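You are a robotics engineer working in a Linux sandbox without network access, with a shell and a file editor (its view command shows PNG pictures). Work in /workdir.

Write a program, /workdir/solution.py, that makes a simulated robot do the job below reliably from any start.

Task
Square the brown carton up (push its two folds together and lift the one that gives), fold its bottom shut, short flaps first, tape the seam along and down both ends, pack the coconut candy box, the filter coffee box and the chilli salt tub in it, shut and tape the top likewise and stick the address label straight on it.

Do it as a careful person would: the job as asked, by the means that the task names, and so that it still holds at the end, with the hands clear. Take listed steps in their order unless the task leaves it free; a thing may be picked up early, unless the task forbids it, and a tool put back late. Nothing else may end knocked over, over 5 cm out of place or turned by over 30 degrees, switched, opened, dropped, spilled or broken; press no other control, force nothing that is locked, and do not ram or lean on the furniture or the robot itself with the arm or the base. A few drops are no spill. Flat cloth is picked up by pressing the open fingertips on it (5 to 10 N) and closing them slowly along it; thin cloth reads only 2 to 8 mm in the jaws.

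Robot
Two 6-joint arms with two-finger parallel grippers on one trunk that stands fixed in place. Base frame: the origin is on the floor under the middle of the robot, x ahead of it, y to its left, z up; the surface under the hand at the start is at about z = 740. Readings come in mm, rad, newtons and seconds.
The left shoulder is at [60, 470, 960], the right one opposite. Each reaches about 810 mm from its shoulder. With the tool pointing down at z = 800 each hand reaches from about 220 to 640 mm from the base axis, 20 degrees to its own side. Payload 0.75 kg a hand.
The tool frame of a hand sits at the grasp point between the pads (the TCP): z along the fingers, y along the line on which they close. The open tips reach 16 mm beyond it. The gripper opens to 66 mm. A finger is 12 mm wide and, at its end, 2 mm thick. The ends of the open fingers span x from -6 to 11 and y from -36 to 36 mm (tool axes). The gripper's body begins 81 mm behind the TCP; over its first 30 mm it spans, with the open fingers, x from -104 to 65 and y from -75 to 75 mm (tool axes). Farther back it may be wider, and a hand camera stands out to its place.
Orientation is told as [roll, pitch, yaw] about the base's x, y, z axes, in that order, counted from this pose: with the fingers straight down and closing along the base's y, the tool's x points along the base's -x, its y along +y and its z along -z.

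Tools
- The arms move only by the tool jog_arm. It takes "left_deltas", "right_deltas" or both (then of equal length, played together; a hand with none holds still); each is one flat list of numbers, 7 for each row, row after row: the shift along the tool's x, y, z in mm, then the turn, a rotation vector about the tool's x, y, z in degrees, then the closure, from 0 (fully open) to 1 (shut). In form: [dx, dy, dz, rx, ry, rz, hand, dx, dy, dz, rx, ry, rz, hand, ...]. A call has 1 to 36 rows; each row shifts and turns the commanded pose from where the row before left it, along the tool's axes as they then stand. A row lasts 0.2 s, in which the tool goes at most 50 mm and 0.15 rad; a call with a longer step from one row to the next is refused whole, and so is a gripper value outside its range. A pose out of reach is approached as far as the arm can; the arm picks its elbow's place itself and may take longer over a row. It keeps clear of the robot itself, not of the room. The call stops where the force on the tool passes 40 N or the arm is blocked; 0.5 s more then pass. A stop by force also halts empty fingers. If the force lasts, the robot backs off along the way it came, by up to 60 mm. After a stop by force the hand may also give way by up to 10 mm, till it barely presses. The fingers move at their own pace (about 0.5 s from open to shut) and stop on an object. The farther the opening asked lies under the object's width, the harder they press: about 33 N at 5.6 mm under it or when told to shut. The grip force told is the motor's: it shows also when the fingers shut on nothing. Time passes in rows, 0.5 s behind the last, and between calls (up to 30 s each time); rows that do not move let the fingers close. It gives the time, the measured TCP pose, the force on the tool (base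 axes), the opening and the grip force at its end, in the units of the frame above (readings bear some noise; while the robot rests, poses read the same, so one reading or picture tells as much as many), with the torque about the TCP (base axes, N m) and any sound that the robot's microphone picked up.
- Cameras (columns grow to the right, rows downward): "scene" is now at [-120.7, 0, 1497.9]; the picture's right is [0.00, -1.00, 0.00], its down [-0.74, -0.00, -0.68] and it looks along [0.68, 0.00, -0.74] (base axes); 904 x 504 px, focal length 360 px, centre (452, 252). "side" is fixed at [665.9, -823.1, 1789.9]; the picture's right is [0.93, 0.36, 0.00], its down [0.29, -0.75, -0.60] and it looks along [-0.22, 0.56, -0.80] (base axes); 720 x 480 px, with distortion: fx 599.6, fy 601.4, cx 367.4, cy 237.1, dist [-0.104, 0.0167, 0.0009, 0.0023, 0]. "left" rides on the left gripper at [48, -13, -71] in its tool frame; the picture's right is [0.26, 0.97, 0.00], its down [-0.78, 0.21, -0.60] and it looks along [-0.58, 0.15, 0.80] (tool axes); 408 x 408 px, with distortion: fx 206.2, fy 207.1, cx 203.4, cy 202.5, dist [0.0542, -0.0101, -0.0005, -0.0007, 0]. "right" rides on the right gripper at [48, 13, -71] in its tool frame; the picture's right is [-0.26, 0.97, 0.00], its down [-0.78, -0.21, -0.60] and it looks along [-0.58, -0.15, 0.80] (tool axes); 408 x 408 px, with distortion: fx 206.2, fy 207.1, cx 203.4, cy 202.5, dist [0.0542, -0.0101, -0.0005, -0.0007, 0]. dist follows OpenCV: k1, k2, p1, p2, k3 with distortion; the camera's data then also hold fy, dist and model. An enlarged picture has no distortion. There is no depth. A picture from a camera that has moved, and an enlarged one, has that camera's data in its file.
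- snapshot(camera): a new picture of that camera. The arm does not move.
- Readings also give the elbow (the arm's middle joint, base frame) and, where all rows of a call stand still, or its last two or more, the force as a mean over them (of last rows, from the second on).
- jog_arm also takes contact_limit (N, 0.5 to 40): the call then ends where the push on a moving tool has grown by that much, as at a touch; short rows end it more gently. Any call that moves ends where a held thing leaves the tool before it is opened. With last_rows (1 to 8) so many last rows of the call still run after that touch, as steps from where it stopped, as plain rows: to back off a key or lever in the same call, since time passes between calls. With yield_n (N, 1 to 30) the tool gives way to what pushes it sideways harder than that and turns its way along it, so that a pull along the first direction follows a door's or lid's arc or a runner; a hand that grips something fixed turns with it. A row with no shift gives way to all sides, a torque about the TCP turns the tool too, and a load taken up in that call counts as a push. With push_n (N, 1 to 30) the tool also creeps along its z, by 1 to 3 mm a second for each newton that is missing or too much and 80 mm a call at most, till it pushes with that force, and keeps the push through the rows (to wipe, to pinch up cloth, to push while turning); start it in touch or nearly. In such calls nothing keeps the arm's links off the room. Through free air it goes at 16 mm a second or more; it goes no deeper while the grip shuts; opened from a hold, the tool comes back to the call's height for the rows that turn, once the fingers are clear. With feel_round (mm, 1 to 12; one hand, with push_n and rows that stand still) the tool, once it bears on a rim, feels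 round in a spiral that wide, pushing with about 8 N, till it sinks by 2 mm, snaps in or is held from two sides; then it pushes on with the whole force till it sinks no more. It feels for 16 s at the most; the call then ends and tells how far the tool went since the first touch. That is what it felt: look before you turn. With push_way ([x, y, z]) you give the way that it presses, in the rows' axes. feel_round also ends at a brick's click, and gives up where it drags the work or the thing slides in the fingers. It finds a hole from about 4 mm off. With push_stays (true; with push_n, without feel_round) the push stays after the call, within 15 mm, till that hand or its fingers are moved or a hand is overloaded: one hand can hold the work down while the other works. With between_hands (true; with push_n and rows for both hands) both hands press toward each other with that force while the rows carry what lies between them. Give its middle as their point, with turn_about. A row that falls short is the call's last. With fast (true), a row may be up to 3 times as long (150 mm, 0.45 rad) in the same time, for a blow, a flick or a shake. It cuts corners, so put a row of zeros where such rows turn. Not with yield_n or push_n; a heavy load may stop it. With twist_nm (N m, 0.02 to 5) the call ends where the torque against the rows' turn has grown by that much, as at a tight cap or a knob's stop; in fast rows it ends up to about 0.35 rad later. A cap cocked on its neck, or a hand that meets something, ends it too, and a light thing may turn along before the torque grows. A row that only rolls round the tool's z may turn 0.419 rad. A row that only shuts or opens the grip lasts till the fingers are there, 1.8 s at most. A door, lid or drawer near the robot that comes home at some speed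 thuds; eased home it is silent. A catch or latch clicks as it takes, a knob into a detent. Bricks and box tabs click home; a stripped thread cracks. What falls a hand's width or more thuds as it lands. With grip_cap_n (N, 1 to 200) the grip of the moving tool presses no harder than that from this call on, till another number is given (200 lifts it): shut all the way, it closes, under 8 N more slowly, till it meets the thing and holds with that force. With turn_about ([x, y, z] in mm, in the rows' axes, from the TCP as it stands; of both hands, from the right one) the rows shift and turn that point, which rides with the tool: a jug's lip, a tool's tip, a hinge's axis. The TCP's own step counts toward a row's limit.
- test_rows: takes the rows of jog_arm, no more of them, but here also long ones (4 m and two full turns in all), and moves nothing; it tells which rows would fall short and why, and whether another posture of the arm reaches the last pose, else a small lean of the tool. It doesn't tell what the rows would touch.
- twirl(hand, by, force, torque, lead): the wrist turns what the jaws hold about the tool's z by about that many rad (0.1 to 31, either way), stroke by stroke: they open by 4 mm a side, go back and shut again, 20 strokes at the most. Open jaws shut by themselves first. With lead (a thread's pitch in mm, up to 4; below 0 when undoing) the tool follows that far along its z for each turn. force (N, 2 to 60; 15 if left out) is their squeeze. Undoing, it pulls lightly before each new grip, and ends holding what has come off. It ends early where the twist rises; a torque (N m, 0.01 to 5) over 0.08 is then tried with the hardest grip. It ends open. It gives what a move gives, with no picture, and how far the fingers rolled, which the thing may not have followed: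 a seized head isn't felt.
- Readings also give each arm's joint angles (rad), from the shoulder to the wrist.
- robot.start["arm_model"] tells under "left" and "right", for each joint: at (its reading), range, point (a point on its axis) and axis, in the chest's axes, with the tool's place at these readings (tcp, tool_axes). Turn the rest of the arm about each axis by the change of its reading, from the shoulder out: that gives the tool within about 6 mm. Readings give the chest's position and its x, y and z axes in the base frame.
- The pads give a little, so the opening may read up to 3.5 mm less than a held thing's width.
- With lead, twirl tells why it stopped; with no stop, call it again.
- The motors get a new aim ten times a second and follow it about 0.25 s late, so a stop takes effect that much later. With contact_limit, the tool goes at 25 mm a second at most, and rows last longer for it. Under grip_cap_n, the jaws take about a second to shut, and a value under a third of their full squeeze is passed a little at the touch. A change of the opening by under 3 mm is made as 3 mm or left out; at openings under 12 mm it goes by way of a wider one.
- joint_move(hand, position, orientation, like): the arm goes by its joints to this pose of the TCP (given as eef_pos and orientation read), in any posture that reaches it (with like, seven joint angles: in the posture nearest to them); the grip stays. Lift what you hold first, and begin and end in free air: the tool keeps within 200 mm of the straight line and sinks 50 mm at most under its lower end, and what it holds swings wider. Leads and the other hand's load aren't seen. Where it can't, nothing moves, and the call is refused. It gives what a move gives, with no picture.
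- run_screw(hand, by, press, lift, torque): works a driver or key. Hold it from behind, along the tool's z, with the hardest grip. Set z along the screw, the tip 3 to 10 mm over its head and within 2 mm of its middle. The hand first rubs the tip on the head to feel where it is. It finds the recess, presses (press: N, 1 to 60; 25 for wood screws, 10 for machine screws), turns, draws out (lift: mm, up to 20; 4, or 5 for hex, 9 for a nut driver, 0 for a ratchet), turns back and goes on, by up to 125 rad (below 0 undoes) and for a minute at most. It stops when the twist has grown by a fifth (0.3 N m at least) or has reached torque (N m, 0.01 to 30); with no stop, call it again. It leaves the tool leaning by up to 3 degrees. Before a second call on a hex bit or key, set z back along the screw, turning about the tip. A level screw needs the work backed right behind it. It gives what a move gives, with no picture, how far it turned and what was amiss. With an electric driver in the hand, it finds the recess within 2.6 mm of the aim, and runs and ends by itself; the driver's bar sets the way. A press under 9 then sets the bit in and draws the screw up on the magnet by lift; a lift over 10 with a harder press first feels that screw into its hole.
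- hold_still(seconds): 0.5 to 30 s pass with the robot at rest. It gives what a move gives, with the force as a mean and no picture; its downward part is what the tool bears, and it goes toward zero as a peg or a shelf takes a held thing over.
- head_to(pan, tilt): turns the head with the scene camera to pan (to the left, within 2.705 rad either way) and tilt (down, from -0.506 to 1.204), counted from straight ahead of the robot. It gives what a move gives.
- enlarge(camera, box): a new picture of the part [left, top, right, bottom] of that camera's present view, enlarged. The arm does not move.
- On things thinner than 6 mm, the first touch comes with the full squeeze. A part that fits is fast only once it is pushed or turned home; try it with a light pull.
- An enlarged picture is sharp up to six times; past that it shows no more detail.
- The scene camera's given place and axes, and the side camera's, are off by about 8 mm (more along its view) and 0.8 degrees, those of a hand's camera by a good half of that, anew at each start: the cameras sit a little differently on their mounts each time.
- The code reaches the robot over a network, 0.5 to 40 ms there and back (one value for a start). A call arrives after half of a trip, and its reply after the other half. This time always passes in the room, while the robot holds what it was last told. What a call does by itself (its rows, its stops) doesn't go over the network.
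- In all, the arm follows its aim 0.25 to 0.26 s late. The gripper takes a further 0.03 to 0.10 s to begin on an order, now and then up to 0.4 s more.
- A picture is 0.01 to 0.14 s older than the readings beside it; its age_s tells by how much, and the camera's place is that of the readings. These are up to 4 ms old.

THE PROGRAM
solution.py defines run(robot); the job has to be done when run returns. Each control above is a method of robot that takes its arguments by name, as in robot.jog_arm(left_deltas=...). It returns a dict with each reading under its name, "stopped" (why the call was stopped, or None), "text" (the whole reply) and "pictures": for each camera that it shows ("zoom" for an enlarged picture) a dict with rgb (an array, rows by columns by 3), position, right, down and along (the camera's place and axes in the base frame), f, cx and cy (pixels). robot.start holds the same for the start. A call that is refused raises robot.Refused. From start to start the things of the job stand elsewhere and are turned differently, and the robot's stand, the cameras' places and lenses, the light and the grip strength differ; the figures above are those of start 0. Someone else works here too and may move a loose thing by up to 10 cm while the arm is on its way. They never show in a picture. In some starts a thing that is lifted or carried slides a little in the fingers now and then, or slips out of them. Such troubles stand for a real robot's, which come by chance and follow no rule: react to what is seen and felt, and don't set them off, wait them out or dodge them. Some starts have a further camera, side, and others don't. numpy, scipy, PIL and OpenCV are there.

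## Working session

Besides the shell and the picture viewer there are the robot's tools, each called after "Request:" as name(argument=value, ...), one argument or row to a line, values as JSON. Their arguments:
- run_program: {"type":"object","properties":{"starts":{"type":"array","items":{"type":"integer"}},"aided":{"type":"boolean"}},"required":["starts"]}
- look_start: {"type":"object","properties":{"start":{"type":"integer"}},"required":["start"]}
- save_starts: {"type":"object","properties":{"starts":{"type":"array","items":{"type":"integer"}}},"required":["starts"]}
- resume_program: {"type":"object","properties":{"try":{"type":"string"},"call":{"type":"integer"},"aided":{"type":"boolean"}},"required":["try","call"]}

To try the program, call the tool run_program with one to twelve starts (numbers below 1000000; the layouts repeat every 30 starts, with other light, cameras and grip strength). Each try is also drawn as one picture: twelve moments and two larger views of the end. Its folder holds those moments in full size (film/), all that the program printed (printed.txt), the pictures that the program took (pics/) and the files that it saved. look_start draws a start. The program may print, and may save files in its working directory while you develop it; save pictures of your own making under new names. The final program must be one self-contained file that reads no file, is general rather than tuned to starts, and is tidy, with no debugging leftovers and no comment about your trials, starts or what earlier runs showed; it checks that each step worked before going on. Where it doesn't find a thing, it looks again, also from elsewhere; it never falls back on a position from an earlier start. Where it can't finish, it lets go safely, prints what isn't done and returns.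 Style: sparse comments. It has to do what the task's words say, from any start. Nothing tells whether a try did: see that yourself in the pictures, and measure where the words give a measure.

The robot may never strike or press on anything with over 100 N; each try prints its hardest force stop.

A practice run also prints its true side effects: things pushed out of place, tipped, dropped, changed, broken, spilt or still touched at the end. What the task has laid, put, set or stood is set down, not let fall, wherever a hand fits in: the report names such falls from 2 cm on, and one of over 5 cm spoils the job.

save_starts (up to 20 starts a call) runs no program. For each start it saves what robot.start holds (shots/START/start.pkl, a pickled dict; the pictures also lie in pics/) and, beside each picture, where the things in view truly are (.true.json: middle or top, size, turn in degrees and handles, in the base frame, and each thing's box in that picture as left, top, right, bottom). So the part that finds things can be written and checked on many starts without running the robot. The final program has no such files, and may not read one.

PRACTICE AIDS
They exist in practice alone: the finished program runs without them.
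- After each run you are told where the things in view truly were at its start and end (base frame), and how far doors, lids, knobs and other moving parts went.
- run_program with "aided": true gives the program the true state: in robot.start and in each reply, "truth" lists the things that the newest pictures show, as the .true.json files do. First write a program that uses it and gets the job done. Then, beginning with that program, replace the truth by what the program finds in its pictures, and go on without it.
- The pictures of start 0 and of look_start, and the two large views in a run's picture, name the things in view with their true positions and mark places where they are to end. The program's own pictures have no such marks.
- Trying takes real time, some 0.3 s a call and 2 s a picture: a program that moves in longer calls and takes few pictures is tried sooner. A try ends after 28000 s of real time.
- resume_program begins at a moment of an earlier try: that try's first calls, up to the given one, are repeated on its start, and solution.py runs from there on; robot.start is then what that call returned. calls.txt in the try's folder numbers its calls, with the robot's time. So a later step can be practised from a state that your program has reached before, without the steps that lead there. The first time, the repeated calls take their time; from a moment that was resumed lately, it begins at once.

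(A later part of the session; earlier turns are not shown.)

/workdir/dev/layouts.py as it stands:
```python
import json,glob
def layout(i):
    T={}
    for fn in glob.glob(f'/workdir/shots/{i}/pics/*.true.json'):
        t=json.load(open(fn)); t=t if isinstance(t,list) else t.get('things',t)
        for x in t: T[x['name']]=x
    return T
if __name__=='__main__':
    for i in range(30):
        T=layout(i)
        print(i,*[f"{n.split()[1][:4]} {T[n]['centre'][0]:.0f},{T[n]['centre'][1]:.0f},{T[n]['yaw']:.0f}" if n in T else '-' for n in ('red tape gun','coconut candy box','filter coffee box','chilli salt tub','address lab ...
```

View /workdir/v/m.png

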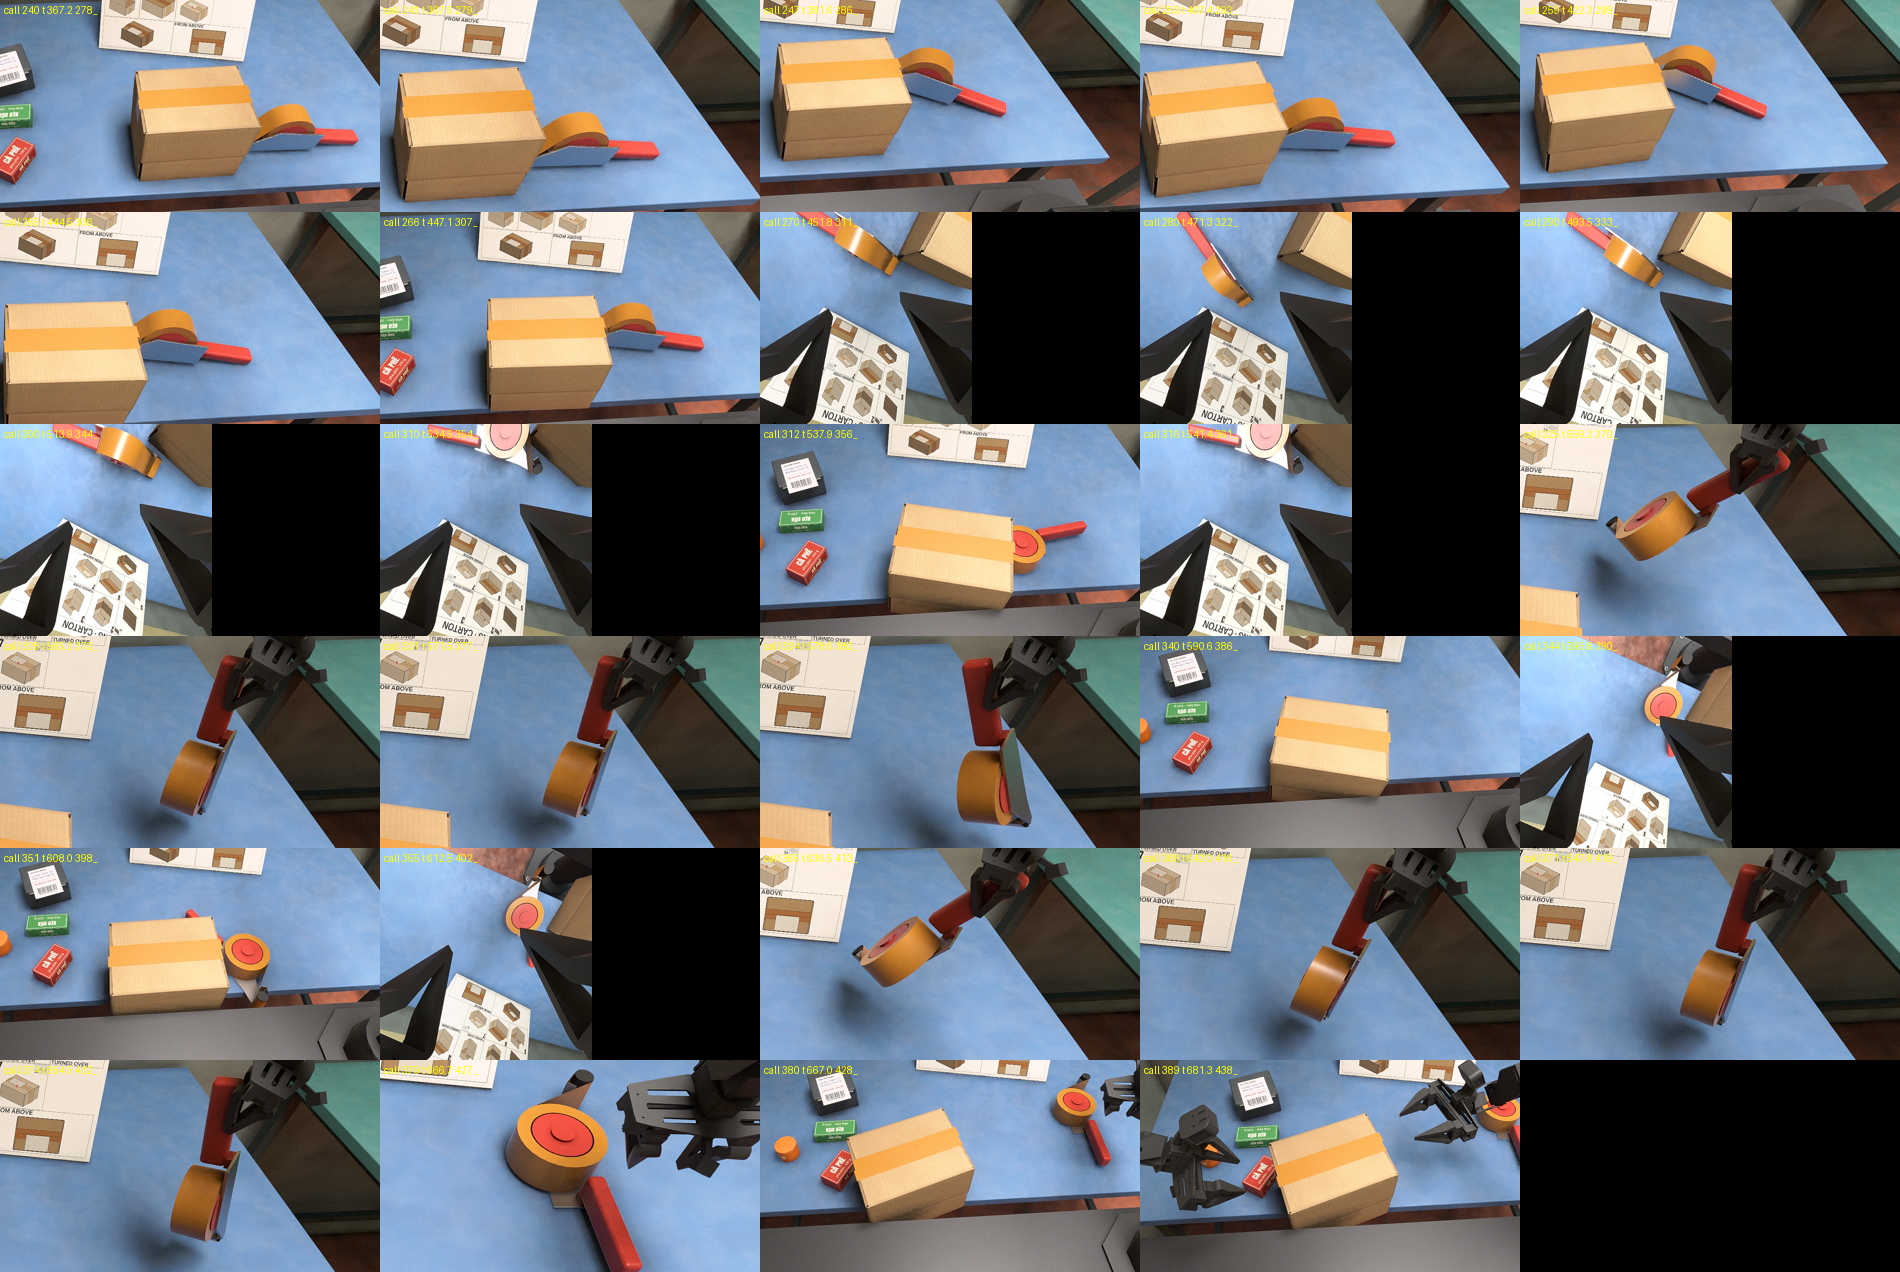

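```bash
cd /workdir; cat dev/tail.py | head -150; cat mk3.sh mkfinal.sh; ls dev
```

```text
# ================================================================ DEV
import pickle, glob, time, traceback
from PIL import Image
np.set_printoptions(linewidth=200, formatter={'float': lambda v: f'{v:.4g}' if abs(v) > .005 else '0'})
TRUTH = {}
LAST = 99
TRIES = 5
_call = Rig.call
def _counted(self, tool, **k):
    self.n = getattr(self, 'n', 0) + 1
    r = _call(self, tool, **k)
    self.t = r.get('time', getattr(self, 't', 0))
    for t in r.get('truth') or []: TRUTH[t['name'].replace('brown carton ', '')] = t
    if r.get('stopped'): print('STOP', self.n, r['stopped'][:130])
    if 'as far as the arm can' in r.get('text', ''): print('SHORT', self.n, r['text'].split('as far as the arm can')[1][:100])
    for l in r.get('text', '').split('\n'):
        if 'heard' in l.lower(): self.heard = getattr(self, 'heard', []) + [l[7:70]]
    for h in SHOULDER:
        if h + '_wrist_force' in r: getattr(self, h).F = vec(*r[h + '_wrist_force'])
    return r
Rig.call = _counted
def truth(job):
    if 'truth' in job.rig.robot.start: job.rig.call('snapshot', camera='scene')
    return TRUTH
def truth_lying(job):
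    T = truth(job)
    if 'brown carton' not in T: return ''
    c = T['brown carton']; return f"| true {c['centre']} {c['yaw'] + 90} tilt {c['tilt']} wall {T['left wall']['now']}"
def truth_box(job):
    T = truth(job)
    if not {'brown carton', 'left wall', 'right wall'} <= set(T): return ''
    c = T['brown carton']; P = (vec(*T['left wall']['centre']) + vec(*T['right wall']['centre'])) / 2
    f = lambda e: [round(T.get(f'{n} {e} flap', {'now': -99})['now']) for n in ('back', 'left', 'front', 'right')]
    return f"| true {P.round()} {wrap(c['yaw'] + 90, 180)} tilt {c['tilt']} wall {T['left wall']['now']} bot {f('bottom')} top {f('top')}"
def lags(job):
    h = getattr(job.rig, 'heard', []); job.rig.heard = []
    return ' '.join(f"{a.side[0]} {(a.now.P - a.goal.P).round()} F{a.F.round()} w{a.gap:.0f}" for a in job.rig.arms) + (f' {h}' if h else '')
def compare(job):
    T = truth(job); out = []
    for n, p in [(g.name, p) for g, p in job.goods.items()] + [('red tape gun', job.gun_home), ('address label', job.label)]:
        if n in T: out.append(f"{n.split()[1]} {(p.P - T[n]['centre'])[:2].round(1)} {wrap(heading(p.R[:, 0]) - T[n]['yaw'], 90):.1f}")
    print('errors', *out, 'work', job.work)
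def shot(job, name, P=None, size=420, side=True):
    P = vec(380, -220, 840) if P is None else P
    Image.fromarray(job.rig.look(P, size).rgb).save(name + 'c.png')
    c = SIDE.get('c')
    if c and side:
        s = Sight(dict(c, rgb=None), np.zeros(6)); u = s.project(P); h = vec(1.5, 1) * size * s.scale(P) / 2
        box = np.r_[np.maximum(u - h, 0), np.minimum(u + h, (720, 480))]
        Image.fromarray(job.rig.call('enlarge', camera='side', box=[int(v) for v in box])['pictures']['zoom']['rgb']).save(name + 'i.png')
SIDE = {}
def plain(v):
    if isinstance(v, Pose): return ('@pose', v.P, v.R)
    if isinstance(v, Way): return ('@way', *v)
    if isinstance(v, Good): return ('@good', *v)
    if isinstance(v, Sight): return ('@sight', dict(v.picture, rgb=v.rgb[..., :0]))
    if isinstance(v, list): return [plain(x) for x in v]
    if isinstance(v, dict): return {plain(k): plain(x) for k, x in v.items()}
    return v
def unplain(v):
    if isinstance(v, tuple) and v and isinstance(v[0], str):
        if v[0] == '@pose': return Pose(*v[1:])
        if v[0] == '@way': return Way(*v[1:])
        if v[0] == '@good': return Good(*v[1:])
        if v[0] == '@sight': return Sight(v[1], np.zeros(6))
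    if isinstance(v, list): return [unplain(x) for x in v]
    if isinstance(v, dict): return {unplain(k): unplain(x) for k, x in v.items()}
    return v
def objs(job): return job, job.rig, job.left, job.right
def mark(job, name):
    job.rig.wait(.5)
    st = [plain({k: v for k, v in o.__dict__.items() if k not in ('rig', 'robot', 'left', 'right', 'arms')}) for o in objs(job)]
    with open('state2.pkl', 'ab') as f: pickle.dump((job.rig.t, np.r_[job.left.motors, job.right.motors], st, TRUTH, SIDE), f)
    print('MARK', name, job.rig.n, 't', round(job.rig.t))
def restore(job):
    import os
    t = job.rig.robot.start['time']; key = np.r_[job.left.motors, job.right.motors]; found = []
    for fn in sorted(glob.glob('../*_' + os.getcwd().split('_')[-1] + '/state2.pkl'), reverse=True)[:12]:
        with open(fn, 'rb') as f:
            while True:
                try: t1, k1, st, T, S = pickle.load(f)
                except EOFError: break
                found.append((abs(t1 - t) / (300 + t * 2) + np.abs(k1 - key).max(), fn, t1, st, T, S))
    d, fn, t1, st, T, S = min(found, key=lambda o: o[0])
    print('RESTORED', fn, round(d, 3), t1, t)
    if d > .12: raise SystemExit('NOT RESTORED')
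    for o, d in zip(objs(job), st): o.__dict__.update({k: v for k, v in unplain(d).items() if k not in ('motors', 'told', 'gap', 'n')})
    job.packed = job.packed or []; TRUTH.update(T); SIDE.update(S); job.rig.wide.correct(job.rig.camera_error)
    job.rig.n = [s['n'] for s in st if 'n' in s][0]
def begin(job):
    robot = job.rig.robot; job.done = 0
    if robot.start['time'] > 0: restore(job)
    elif 'side' in robot.start['pictures']: SIDE['c'] = dict(robot.start['pictures']['side'], rgb=None)
def trouble(job, e):
    print('  FAILED call', job.rig.n, 't', round(job.rig.t), lags(job), truth_box(job), [f'{l.name}:{l.lineno}' for l in traceback.extract_tb(e.__traceback__)[2:5]]); shot(job, f'fail{job.rig.n}')
import builtins
def print(*a, **k):
    with open('log.txt', 'a') as f: builtins.print(*a, **k, file=f)
    if a and str(a[0]).startswith(('Trouble', 'Not done', 'The carton is', 'While')): builtins.print(*a, **k)
IN_LINE_ = frame(-X, Z)
def truth_gun(job):
    T = truth(job)
    if 'red tape gun' not in T: return None
    g = T['red tape gun']; C = vec(*g['centre']); H = vec(*g['handles'][0]); R1 = job.right.now.R @ IN_LINE_ if C[2] > 800 else Rz(g['yaw'])
    def res(w):
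        R = rot(w) @ R1; hx = math.hypot(R[0, 0], R[1, 0])
        return np.r_[(R @ vec(-93.2, -17, 0) - (H - C)) / .5, (math.acos(np.clip(R[2, 2], -1, 1)) / DEG - g['tilt']) / .4, hx * wrap(heading(R[:, 0]) - g['yaw']) / .4, w / .3]
    return Pose(C, rot(least_squares(res, np.ones(3) * .01).x) @ R1)
def gun_rel(job):
    G = truth_gun(job)
    if G is None: return ''
    w = job.right.now; p = w.P - w.R @ job.right.point
    return f'| true roller in tool {(w.R.T @ (G.at(140, -50, 0) - p)).round(1)} turn {(rotvec(w.R.T @ G.R @ IN_LINE_.T) / DEG).round(1)}'
def roller(job):
    G = truth_gun(job); T = TRUTH
    if G is None: return lags(job)
    c = T['brown carton']; R = Rz(wrap(c['yaw'] + 90, 180)); P = (vec(*T['left wall']['centre']) + vec(*T['right wall']['centre'])) / 2
    h = getattr(job.rig, 'heard', []); job.rig.heard = []; M = R.T @ G.R
    return f"{(R.T @ (G.at(140, -50, 0) - P)).round()} psi {math.atan2(M[1, 0], -M[2, 0]) / DEG:.0f} tilt {M[0, 0] / DEG:.0f} F{job.right.F.round()} box {(P - job.box.P).round()} {h or ''}"
def truth_good(job, good, pose):
    T = truth(job)
    if good.name not in T: return ''
    g = T[good.name]
    return f"| good {(pose.R.T @ (vec(*g['centre']) - pose.P)).round()} yaw {wrap(g['yaw'] - pose.yaw, 180):.0f} tilt {g.get('tilt')}"
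def truth_label(job, pose):
    g = truth(job).get('address label')
    return g and f"| label {(pose.R.T @ (vec(*g['centre']) - pose.P)).round()} yaw {wrap(g['yaw'] + 90 - pose.yaw, 180):.0f} tilt {g.get('tilt')}"
_arm_init = Arm.__init__
def _init(self, rig, side, reply):
    _arm_init(self, rig, side, reply if side in reply['pictures'] else dict(reply, pictures={side: {'rgb': np.random.randint(0, 255, (9, 9, 3))}}))
Arm.__init__ = _init
def trace(job, what):
    r = job.right; b = job.box
    print(what, 'aim', ((r.goal.P - b.P) @ b.R).round(), 'lag', ((r.now.P - r.goal.P) @ b.R).round(), f'w{r.gap:.0f}', 'true', roller(job))
#!/bin/bash
# dev build: ./mk3.sh [extra files]   (lines ending '# FINAL' are left out)
cat src/[a-z]_*.py dev/tail.py "$@" | sed 's/^.*# FINAL$//' > solution.py
python3 -c "import solution"
#!/bin/bash
# final build: drops '# DEV' lines
cat src/[a-z]_*.py | grep -v '# DEV$' | sed 's/  # FINAL$//' > solution.py
python3 -c "import solution"
bot.py
boxerr.py
boxset.py
caltest.py
candylast.py
choices.py
closeup.py
creases.py
drop.py
drop2.py
drop3.py
drop4.py
drop5.py
dry.py
dry2.py
e1.py
e10.py
e11.py
e2.py
e3.py
e4.py
e5.py
e6.py
e7.py
e8.py
e9.py
edge.py
edges.pkl
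ends.py
endstat.py
f.sh
fake.py
falltest.py
far.py
fv.py
gripcheck.py
gripmc.py
guns.pkl
hometest.py
kick.py
kin.py
l.sh
l3.py
l5.py
l6.py
l7.py
labelset.py
last4.py
layouts.py
lean.py
lg.sh
load.py
mc_pack.py
mont.py
off.py
packed.py
pics.py
plans.py
r.py
refold.py
rollstat.py
s1.py
s2.py
s3.py
s4.py
shove.py
stray.py
sub.py
t_fall.py
t_lean.py
t_room.py
t_slide.py
t_tape.py
t_tape2.py
tail.py
viz.py
walls.py
x1.py
x2.py
x3.py
x4.py
```

```bash
cd /workdir && cat src/a_geom.py; cat dev/dry2.py | head -120
```

```text
"""Erects a carton, tapes its bottom, packs three goods, tapes its top and labels it.

Lengths are in mm, forces in N, angles in degrees except for joints.
"""
import math
import re
from collections import namedtuple
from contextlib import contextmanager, suppress
from functools import partial

import cv2
import numpy as np
from scipy.optimize import least_squares
from scipy.spatial.transform import Rotation


class Failed(Exception):
    """A step did not work."""


TROUBLES = Failed, ValueError, ArithmeticError, cv2.error


# ---------------------------------------------------------------- geometry

X, Y, Z = np.eye(3)
ZERO = np.zeros(3)
DEG = math.pi / 180
DOWN = np.diag([-1., 1., -1.])


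def vec(*a):
    return np.array(a, float)


def norm(v):
    return float(np.linalg.norm(v))


def unit(v):
    return v / norm(v)


def sin(a):
    return math.sin(a * DEG)


def cos(a):
    return math.cos(a * DEG)


def heading(v):
    return math.atan2(v[1], v[0]) / DEG


def wrap(a, period=360):
    return (a + period / 2) % period - period / 2


def rot(v):
    return cv2.Rodrigues(np.asarray(v, float).reshape(3, 1))[0]


def rotvec(R):
    return Rotation.from_matrix(R).as_rotvec()


def Rx(a):
    return rot(X * a * DEG)


def Ry(a):
    return rot(Y * a * DEG)


def Rz(a):
    return rot(Z * a * DEG)


def frame(z, x):
    z = unit(z)
    x = unit(x - z * (x @ z))
    return np.column_stack([x, np.cross(z, x), z])


def aimed(azimuth, dip):
    """Tool axes with the fingers pointing that way and closing on a level line."""
    return Rz(azimuth) @ Ry(dip - 90) @ DOWN


def cuboid(xs, ys, zs):
    return np.array([(x, y, z) for x in xs for y in ys for z in zs], float)


def cylinder(x, y, radius, zs):
    return np.array([(x + radius * cos(a), y + radius * sin(a), z) for a in range(0, 360, 15) for z in zs])


# ---------------------------------------------------------------- arm model

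SHOULDER = {'left': vec(60, 470, 960), 'right': vec(60, -470, 960)}
JOINT_SIGN = {'left': vec(-1, 1, 1, -1, 1, -1), 'right': np.ones(6)}
LOW = vec(-3.054, -1.815, .4, -3.054, -1.832, -3.054)
HIGH = vec(3.054, 1.221, 3.106, 3.054, 2.199, 3.054)
STIFFNESS = vec(80, 250, 220, 50, 60, 22)
UPPER, FOREARM, HAND = vec(59.55, 0, 300), 300, 200
PARKED = vec(0, -.35, 1.6)
TIP = vec(3, 0, 16)
OPEN = 66


def chain(side, q):
    """TCP, tool axes, elbow and wrist."""
    R = rot(Z * q[0]) @ rot(Y * q[1])
    elbow = SHOULDER[side] + R @ UPPER
    R = R @ rot(Y * q[2])
    wrist = elbow + R[:, 2] * FOREARM
    R = R @ rot(Z * q[3]) @ rot(Y * q[4]) @ rot(Z * q[5])
    return wrist + R[:, 2] * HAND, R, elbow, wrist


def postures(side, p, R):
    """Joints for both ways of bending the wrist; none if out of reach."""
    w = p - R[:, 2] * HAND - SHOULDER[side]
    upper, crook = norm(UPPER), math.atan2(UPPER[0], UPPER[2])
    c = (w @ w - upper ** 2 - FOREARM ** 2) / (2 * FOREARM * upper)
    if abs(c) > 1:
        return []
    bend = math.acos(c)
    q0, q2 = math.atan2(w[1], w[0]), bend + crook
    q1 = math.atan2(math.hypot(w[0], w[1]), w[2]) - math.atan2(FOREARM * math.sin(bend), upper + FOREARM * c) - crook
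    M = (rot(Z * q0) @ rot(Y * (q1 + q2))).T @ R
    q4 = math.acos(np.clip(M[2, 2], -1, 1))
    return [vec(q0, q1, q2, math.atan2(s * M[1, 2], s * M[0, 2]), s * q4, math.atan2(s * M[2, 1], -s * M[2, 0]))
            for s in (1, -1)]


def nearest_posture(side, p, R, q):
    options = [q + wrap(o - q, 2 * math.pi) for o in postures(side, p, R)]
    return min(options, key=lambda o: np.abs(o - q).sum(), default=None)


def torques(side, q, point, force):
    """Joint torques (N m) of a force that acts at a point of the tool."""
    p, R, elbow, wrist = chain(side, q)
    A = rot(Z * q[0])
    B = A @ rot(Y * (q[1] + q[2]))
    axes = np.array([Z, A[:, 1], A[:, 1], B[:, 2], (B @ rot(Z * q[3]))[:, 1], R[:, 2]])
    pivots = np.array([SHOULDER[side]] * 2 + [elbow] + [wrist] * 3)
    return np.cross(axes, p + R @ point - pivots) @ force / 1000


def lag(side, q, sense):
    """How far gravity and friction keep the soft joints from their aim."""
    wrist, hand = (torques(side, q, -Z * back, -Z) for back in (HAND, HAND / 2))
    upper = .6 * (chain(side, q)[2] - SHOULDER[side]) @ rot(Z * q[0])[:, 0] / 1000 + .5 * wrist[1] + hand[1]
    sag = vec(0, 21.4 * upper, 28.6 * (.3 * wrist[2] + hand[2]), 83.7 * hand[3], 39.3 * hand[4], 0)
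    return (sag - sense * vec(4.7, .8 + 14.3 * abs(upper), 8.3, 3.7, 2.3, 6.1)) / 1000
import sys; sys.path.insert(0,'/workdir/dev')
from dry import *
a,b=int(sys.argv[1]),int(sys.argv[2])
for i in range(a,b):
    worst={}
    for seed in range(3):
        for o in dry(i,seed):
            if o.startswith('FAIL'): worst[o]=0
            else:
                k,v=o.split('='); worst[k]=min(int(v),worst.get(k,99))
    print(i,*[f'{k}={v}' for k,v in worst.items() if 'room' not in k and 'swing' not in k],sep=' ',flush=True)
```

```bash
cd /workdir; cat dev/dry.py; cat dev/drop3.py dev/drop5.py; cat dev/t_fall.py | head -40; grep -h "gun room" runs/*/log.txt | awk '{print $5,$6,$7,$8}' | sort | uniq -c | sort -rn | head -20
```

```text
"""Kinematic dry run: python3 dev/dry.py [layouts]"""
import sys, pickle, inspect, glob, math
sys.path.insert(0,'/workdir/dev')
from layouts import layout
src=''.join(open(f).read() for f in sorted(glob.glob('/workdir/src/[a-z]_*.py')))
exec('\n'.join(l if not l.endswith('# DEV') else '' for l in src.split('\n')))
GUNS=pickle.load(open('/workdir/dev/guns.pkl','rb'))
EDGES=pickle.load(open('/workdir/dev/edges.pkl','rb'))
W=type('W',(),{})()
def where():
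    return [f.function for f in inspect.stack(0)[2:] if f.function not in ('go','play','both','shift','grip','<listcomp>','enter','jump','park','row','_row','fake_call','call','<dictcomp>')][0]
class Dummy:
    def share(s,*a): return 1
def fake_call(rig,tool,**k):
    for a in rig.arms:
        if tool=='jog_arm' and a.side+'_deltas' in k:
            a.motors=a.plan.copy(); a.gap=a.goal.gap
            if a.gap==0:
                names=[f.function for f in inspect.stack(0)]
                if a.side=='right' and ('take_gun' in names or W.job.gun): a.gap=22
                if 'pick' in names or 'put_in' in names or 'hand_over' in names: a.gap=W.good.width-1.5
    return {'text':'','stopped':None}
Rig.call=fake_call
Rig.look=lambda *a,**k: Dummy(); Arm.look=lambda *a: Dummy(); Rig.face=lambda *a: 0
def note(kind,val):
    key=(W.step,W.at,kind); W.notes[key]=min(val,W.notes.get(key,1e9))
def check(arm,q,jump=False):
    job=W.job; p,R=chain(arm.side,q)[:2]
    pts=hand_points(Way(p+R@TIP,R,arm.goal.gap))
    blocks=[(pose,vec(*g[2:5])/2) for g,pose in job.goods.items() if not (W.at in('pick','put_in','hand_over','carrying','drag') and g==W.good or W.at=='drag' or g in job.packed)]
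    ob=obstacles(job)[len(job.goods):]
    if W.at!='take_label': blocks+=ob[:2]
    if not job.gun and W.at not in('take_gun','put_gun_back'): blocks+=ob[2:7]
    if blocks: note(arm.side[0]+'-things',clearance(pts,blocks))
    note(arm.side[0]+'-table',pts[16:,2].min()-TABLE)
    if jump and job.box: note(arm.side[0]+'-jumpbox',clearance(pts,[(Pose(job.box.P+Z*(0 if job.box.P[2]==INVERTED or not job.folded else -40),job.box.R),vec(84,114,W.top if job.box.P[2]==INVERTED or not job.folded else 94))]))
    note(arm.side[0]+'-room',100*min((q-LOW).min(),(HIGH-q).min()))
def _row(arm,way):
    q=arm.joints(way,arm.plan); note(arm.side[0]+'-swing',100*(.5-np.abs(q-arm.plan).max())); arm.plan,arm.goal=q,way; check(arm,q); return [0]*7
Arm.row=_row
_play=Rig.play
def play(rig,*a,**k):
    W.at=where(); return _play(rig,*a,**k)
Rig.play=play
def jump(arm,q):
    W.at=where()+'/jump'; W.top=54 if W.job.folded else 131
    for u in np.linspace(0,1,12)[1:]: check(arm,arm.plan+(q-arm.plan)*u,True)
    arm.plan=q; arm.motors=q.copy(); arm.goal=arm.way_at(q)
Arm.jump=jump
Rig.settle=lambda *a, **k: 0
def resync(arm): arm.plan,arm.goal=arm.motors,arm.now
Arm.resync=resync
def touch_table(job): job.touches=[1]
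def jitter(mm,deg): return vec(*W.rng.uniform(-mm,mm,2),0),Rz(W.rng.uniform(-deg,deg))
def see_flat(job):
    if where() in ('make_room','see'):
        W.n+=1
        if W.n==3:
            d,R=jitter(7,3); W.flat=Pose(roomiest_place(job)+d,R)
    job.lying=vec(*W.flat.P[:2],W.flat.yaw,2,0); return W.flat
def see_lying(job,corners,free=0):
    c={(2,8,15):12,(2,20,35,50):22,(40,70,90,112):112,(25,45,75,90,105):91}.get(corners,corners[0])
    job.lying[3]=c; return W.flat,c
def see_box(job,*folds,corner=90):
    job.flaps=folds[-1]
    if W.seen!=(W.step,where()) and where() not in('unmoved','put_in','slide'):
        d,R=jitter(*W.spread); job.box=Pose(vec(*job.work[:2],job.box.P[2])+d,R)
    W.seen=(W.step,where()); return job.box
def see_label(job): return job.label
def see_goods(job): job.goods={g:p for g,p in job.goods.items() if g not in job.packed}
def search(rig,find,near=None,height=0): return W.job.gun_home
def find_held_gun(*a): return vec(W.rng.uniform(12,24),W.rng.uniform(-5,5),-3)
def seam_is_bare(job): return where()=='tape'
def bare_spots(*a): return []
def fit_good(sight,good,*a): W.good=good; return W.job.goods[good],1
_pick=pick
def pick(job,arm,grasp,*a): W.good=grasp.good; W.plan.append(arm.side[0]+grasp.good.colour); _pick(job,arm,grasp,*a)
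_drag=drag
def drag(job,good):
    W.plan.append('drag'+good.colour); W.good=good; _drag(job,good); job.goods[good]=Pose(vec(*job.left.goal.P[:2],job.goods[good].P[2]),job.goods[good].R)
_li=look_inside
def look_inside(job,good):
    try: _li(job,good)
    except AttributeError: pass
    job.packed.append(good); job.carried=None
def find_held_label(*a): return vec(0,0,0,30)
def check_label(job): pass
def dry(i,seed=0,spread=(14,7),steps=None):
    T=layout(i); W.rng=np.random.default_rng(seed*100+i); W.notes={}; W.n=0; W.seen=0; W.spread=spread; W.plan=[]; W.packed={}
    rig=Rig.__new__(Rig); rig.arms=[]
    for side in('left','right'):
        a=Arm.__new__(Arm); a.rig,a.side,a.zero,a.mount,a.point,a.load,a.gap=rig,side,np.zeros(6),ZERO,TIP,(ZERO,ZERO),OPEN
        a.outward=Y if side=='left' else -Y; a.goal=Way(gap=OPEN); a.held=None; a.motors=np.r_[PARKED,RESTING]; a.resync(); rig.arms.append(a)
    rig.left,rig.right=rig.arms; rig.wide=Dummy(); rig.wide.origin=vec(-120,0,1498)
    job=W.job=Job(rig); c=T['brown carton inside']; yaw=c['yaw']+90
    W.flat=Pose(vec(*c.get('top',c.get('centre'))[:2],TABLE)+Rz(yaw)@X*45,Rz(yaw))
    job.edge=EDGES.get(i,255); job.work=vec(np.clip(job.edge+90,365,410),WORK_Y,TABLE)
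    g=GUNS[i]; job.gun_home=job.gun_left=Pose(vec(g[0],g[1],GUN_HEIGHT),Rz(g[2]))
    job.goods={g:Pose(vec(*T[g.name]['centre']),Rz(T[g.name]['yaw'])) for g in GOODS}
    l=T['address label']; job.label=Pose(vec(*l['centre']),Rz(l['yaw']+90))
    out=[]; job.lying=vec(*W.flat.P[:2],W.flat.yaw,2,0)
    for n,(name,step,_) in enumerate(STEPS[1:],1):
        W.step=f'{n}{step.__name__}'
        try: step(job)
        except Failed as e:
            out.append(f'FAIL {W.step} {[f.function for f in inspect.trace()][1:3]} {str(e)[:70]}')
            job.gun=None
            for a in rig.arms: a.point=TIP; a.motors=np.r_[PARKED,RESTING]; a.resync()
            if n<=2: job.box=Pose(vec(*job.work[:2],INVERTED),np.eye(3))
            if n==5: job.box,job.folded=Pose(vec(*job.work[:2],UPRIGHT),np.eye(3)),False
            if n==6: job.goods={}
    lim={'things':3,'table':3,'jumpbox':8,'room':4,'swing':20}
    out+=[f'{s}.{a}.{k}={v:.0f}' for (s,a,k),v in W.notes.items() if v<lim[k[2:]]]
    return out
if __name__=='__main__':
    for i in [int(a) for a in sys.argv[1:]] or range(30):
        print(i,*dry(i),W.plan,sep=' | ',flush=True)


def true_rest(job):
    g = truth(job).get('red tape gun')
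    if not g: return None
    C, H = vec(*g['centre']), vec(*g['handles'][0]); best = []
    for R0, *_ in GUN_RESTS:
        R1 = Rz(g['yaw']) @ R0
        def res(w):
            R = rot(w) @ R1
            return np.r_[(R @ vec(-93.2, -17, 0) - (H - C)) / .5, (math.acos(np.clip(R[2, 2], -1, 1)) / DEG - g['tilt']) / .4, wrap(heading(R[:, 0]) - g['yaw']) / .4, w / .3]
        s = least_squares(res, np.ones(3) * .01); best.append((s.cost, rot(s.x) @ R1))
    return Pose(C, min(best, key=lambda o: o[0])[1])
_see_gun = see_gun

def see_gun(job, expected):
    if job.gun_left: return _see_gun(job, expected)
    try: gun, err = _see_gun(job, expected), None
    except Failed as e: gun, err = None, e
    TRUTH.pop('red tape gun', None); job.rig.look(expected.P, 500); r = job.rig.call('enlarge', camera='scene', box=[452, 200, 752, 400])
    T = true_rest(job); n = job.rig.n
    if T:
        s = job.rig.look(T.P, 460); pickle.dump((s.picture, job.rig.camera_error, job.rig.table_colour, T.P, T.R), open(f'fallen{n}.pkl', 'wb'))
        print('TRUE', n, T.P, 'yaw', round(heading(T.R[:, 0])), 'up', T.R[2].round(2), 'seen', gun and ((gun.at(*GRIP) - T.at(*GRIP)).round(), round(norm(rotvec(gun.R @ T.R.T)) / DEG)))
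    else: print('TRUE', n, 'none', gun and gun.P); shot(job, f'none{n}', expected.P, 700, False)
    if err: raise err
    return gun
COUNT = [None]
_row = Arm.row
def row(arm, way):
    r = _row(arm, way)
    if arm.side == 'right' and arm.held and COUNT[0] is not None:
        COUNT[0] -= 1
        if COUNT[0] == 0: print('DROP at', way.P.round())
        if -5 < COUNT[0] <= 0: r[6] = .45
    return r
Arm.row = row
_tape = tape
def tape(job):
    rng = np.random.default_rng(int(job.gun_home.P[0] * 1000) + job.rig.n)
    COUNT[0] = int(rng.integers(10, 150)) if not job.tries else None
    try: _tape(job)
    finally: COUNT[0] = None
STEPS = [(n, tape if f is _tape else f, t) for n, f, t in STEPS]
TRIES = 6


def true_rest(job):
    g = truth(job).get('red tape gun')
    if not g: return None
    C, H = vec(*g['centre']), vec(*g['handles'][0]); best = []
    for R0, *_ in GUN_RESTS:
        R1 = Rz(g['yaw']) @ R0
        def res(w):
            R = rot(w) @ R1
            return np.r_[(R @ vec(-93.2, -17, 0) - (H - C)) / .5, (math.acos(np.clip(R[2, 2], -1, 1)) / DEG - g['tilt']) / .4, wrap(heading(R[:, 0]) - g['yaw']) / .4, w / .3]
        s = least_squares(res, np.ones(3) * .01); best.append((s.cost, rot(s.x) @ R1))
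    return Pose(C, min(best, key=lambda o: o[0])[1])
_see_gun = see_gun

def see_gun(job, expected):
    if job.gun_left: return _see_gun(job, expected)
    try: gun, err = _see_gun(job, expected), None
    except Failed as e: gun, err = None, e
    TRUTH.pop('red tape gun', None); job.rig.look(expected.P, 500); r = job.rig.call('enlarge', camera='scene', box=[452, 200, 752, 400])
    T = true_rest(job); n = job.rig.n
    if T:
        s = job.rig.look(T.P, 460); pickle.dump((s.picture, job.rig.camera_error, job.rig.table_colour, T.P, T.R), open(f'fallen{n}.pkl', 'wb'))
        print('TRUE', n, T.P, 'yaw', round(heading(T.R[:, 0])), 'up', T.R[2].round(2), 'seen', gun and ((gun.at(*GRIP) - T.at(*GRIP)).round(), round(norm(rotvec(gun.R @ T.R.T)) / DEG)))
    else: print('TRUE', n, 'none', gun and gun.P); shot(job, f'none{n}', expected.P, 700, False)
    for place in ((110, -110), (-10, -190)):
        try:
            sight = look_down(job, *place); Image.fromarray(sight.rgb).save(f'hand{job.rig.n}.png')
            g = find_fallen_gun(sight, job.box.place(carton_shape(90, LONG_DOWN, STRAIGHT))); T2 = T or gun
            print('HAND', place, T2 and ((g.at(*GRIP) - T2.at(*GRIP)).round(), round(norm(rotvec(g.R @ T2.R.T)) / DEG)))
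        except Failed as e: print('HAND', place, e)
    if err: raise err
    return gun
COUNT = [None]
_row = Arm.row
def row(arm, way):
    r = _row(arm, way)
    if arm.side == 'right' and arm.held and COUNT[0] is not None:
        COUNT[0] -= 1
        if COUNT[0] == 0: print('DROP at', way.P.round())
        if -5 < COUNT[0] <= 0: r[6] = .45
    return r
Arm.row = row
_tape = tape
def tape(job):
    rng = np.random.default_rng(int(job.gun_home.P[0] * 1000) + job.rig.n)
    COUNT[0] = int(rng.choice([*range(10, 60), *range(165, 215)])) if not job.tries else None
    try: _tape(job)
    finally: COUNT[0] = None
STEPS = [(n, tape if f is _tape else f, t) for n, f, t in STEPS]
TRIES = 6
LAST = 5
"""Kinematic coverage of fetching a fallen gun: python3 dev/t_fall.py N [seed]"""
import sys,collections
N=int(sys.argv[1]); SEED=int(sys.argv[2]) if len(sys.argv)>2 else 0
exec(open('/workdir/dev/dry.py').read().split("if __name__")[0])
BODY=np.vstack([GUN_ROLL,cuboid(np.linspace(-153,-23,6),(-28,-6),(-16,16)),GUN_NOSE,GUN_PLATE])
def blocks(job): return [(job.box,vec(84,114,54)),(Pose(vec(*job.box.P[:2],790),job.box.R),vec(84,114,50))]
def see_gun(job,expected): return W.gun
def see_box(job,*a): return job.box
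def search(rig,find,near=None,height=0): return W.job.gun_home
def check(arm,q,jump=False):
    job=W.job; p,R=chain(arm.side,q)[:2]
    pts=hand_points(Way(p+R@TIP,R,arm.goal.gap)); w,e=chain(arm.side,q)[3],chain(arm.side,q)[2]
    note('box',clearance(pts,blocks(job))); note('trunk',clearance(pts,[(Pose(vec(0,0,700),np.eye(3)),vec(175,700,137))]))
    note('arm',clearance(np.linspace(e,w,8),blocks(job))-35)
_draw=draw_gun
def draw_gun(job,gun):
    _draw(job,gun); W.plan.append('draw')
    hub=gun.at(*HUB); new=W.pts[-1]; d=(new-hub)*vec(1,1,0)
    if on_edge(gun):
        R=Rz(heading(gun.R[:,0]))@(np.eye(3) if gun.R[:,2]@d<0 else Rx(180)); hub=hub+unit(d)*70
    else:
        tail=gun.at(-120,-17,0); hub2=hub+d*.9; R=Rz(.6*wrap(heading(hub2-tail)-heading(hub-tail)))@gun.R; hub=hub2
    W.gun=Pose(vec(*(hub-R@HUB)[:2],GUN_HEIGHT),R)
_park=Arm.park
def park(arm): W.pts.append(arm.goal.P); _park(arm)
Arm.park=park
stat=collections.Counter()
for n in range(N):
    i=n%30; dry.__defaults__; rng=np.random.default_rng(n+SEED*1000)
    _S=STEPS; STEPS=STEPS[:1]; dry(i); STEPS=_S; job=W.job; W.pts=[]; W.step=''
    job.folded=True; job.gun_left=None
    for _ in range(200):
        job.box=Pose(vec(*job.work[:2]+rng.uniform(-25,15,2),(INVERTED,UPRIGHT)[n//30%2]),Rz(rng.uniform(-12,12)))
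        nose=vec(rng.uniform(350,600),rng.uniform(-560,-350),0); rest,h=GUN_RESTS[rng.choice(3,p=(.45,.3,.25))]; R=Rz(rng.uniform(0,360))@rest
        gun=Pose(vec(*(nose-R@ROLLER)[:2],h),R); pts=gun.place(BODY)
        if clearance(pts,blocks(job))>2 and gun.at(*HUB)[0]>job.edge+10 and pts[:,0].min()>180 and gun.at(*HUB)[1]>-640 and pts[:,0].max()<720: break
    W.gun=gun; res='ok'
    for job.tries in range(3):
        try: return_gun(job); res='ok'; break
        except Failed as e:
     96 [0 0 1] 
     70 0 1]  
     27 -0.7 0]  
     17 [0 0 -1] 
     12 -0.9 0]  
      9 0 -1]  
      6 -0.4 0.9]  
      2 [-0.7 -0.7 0] 
```

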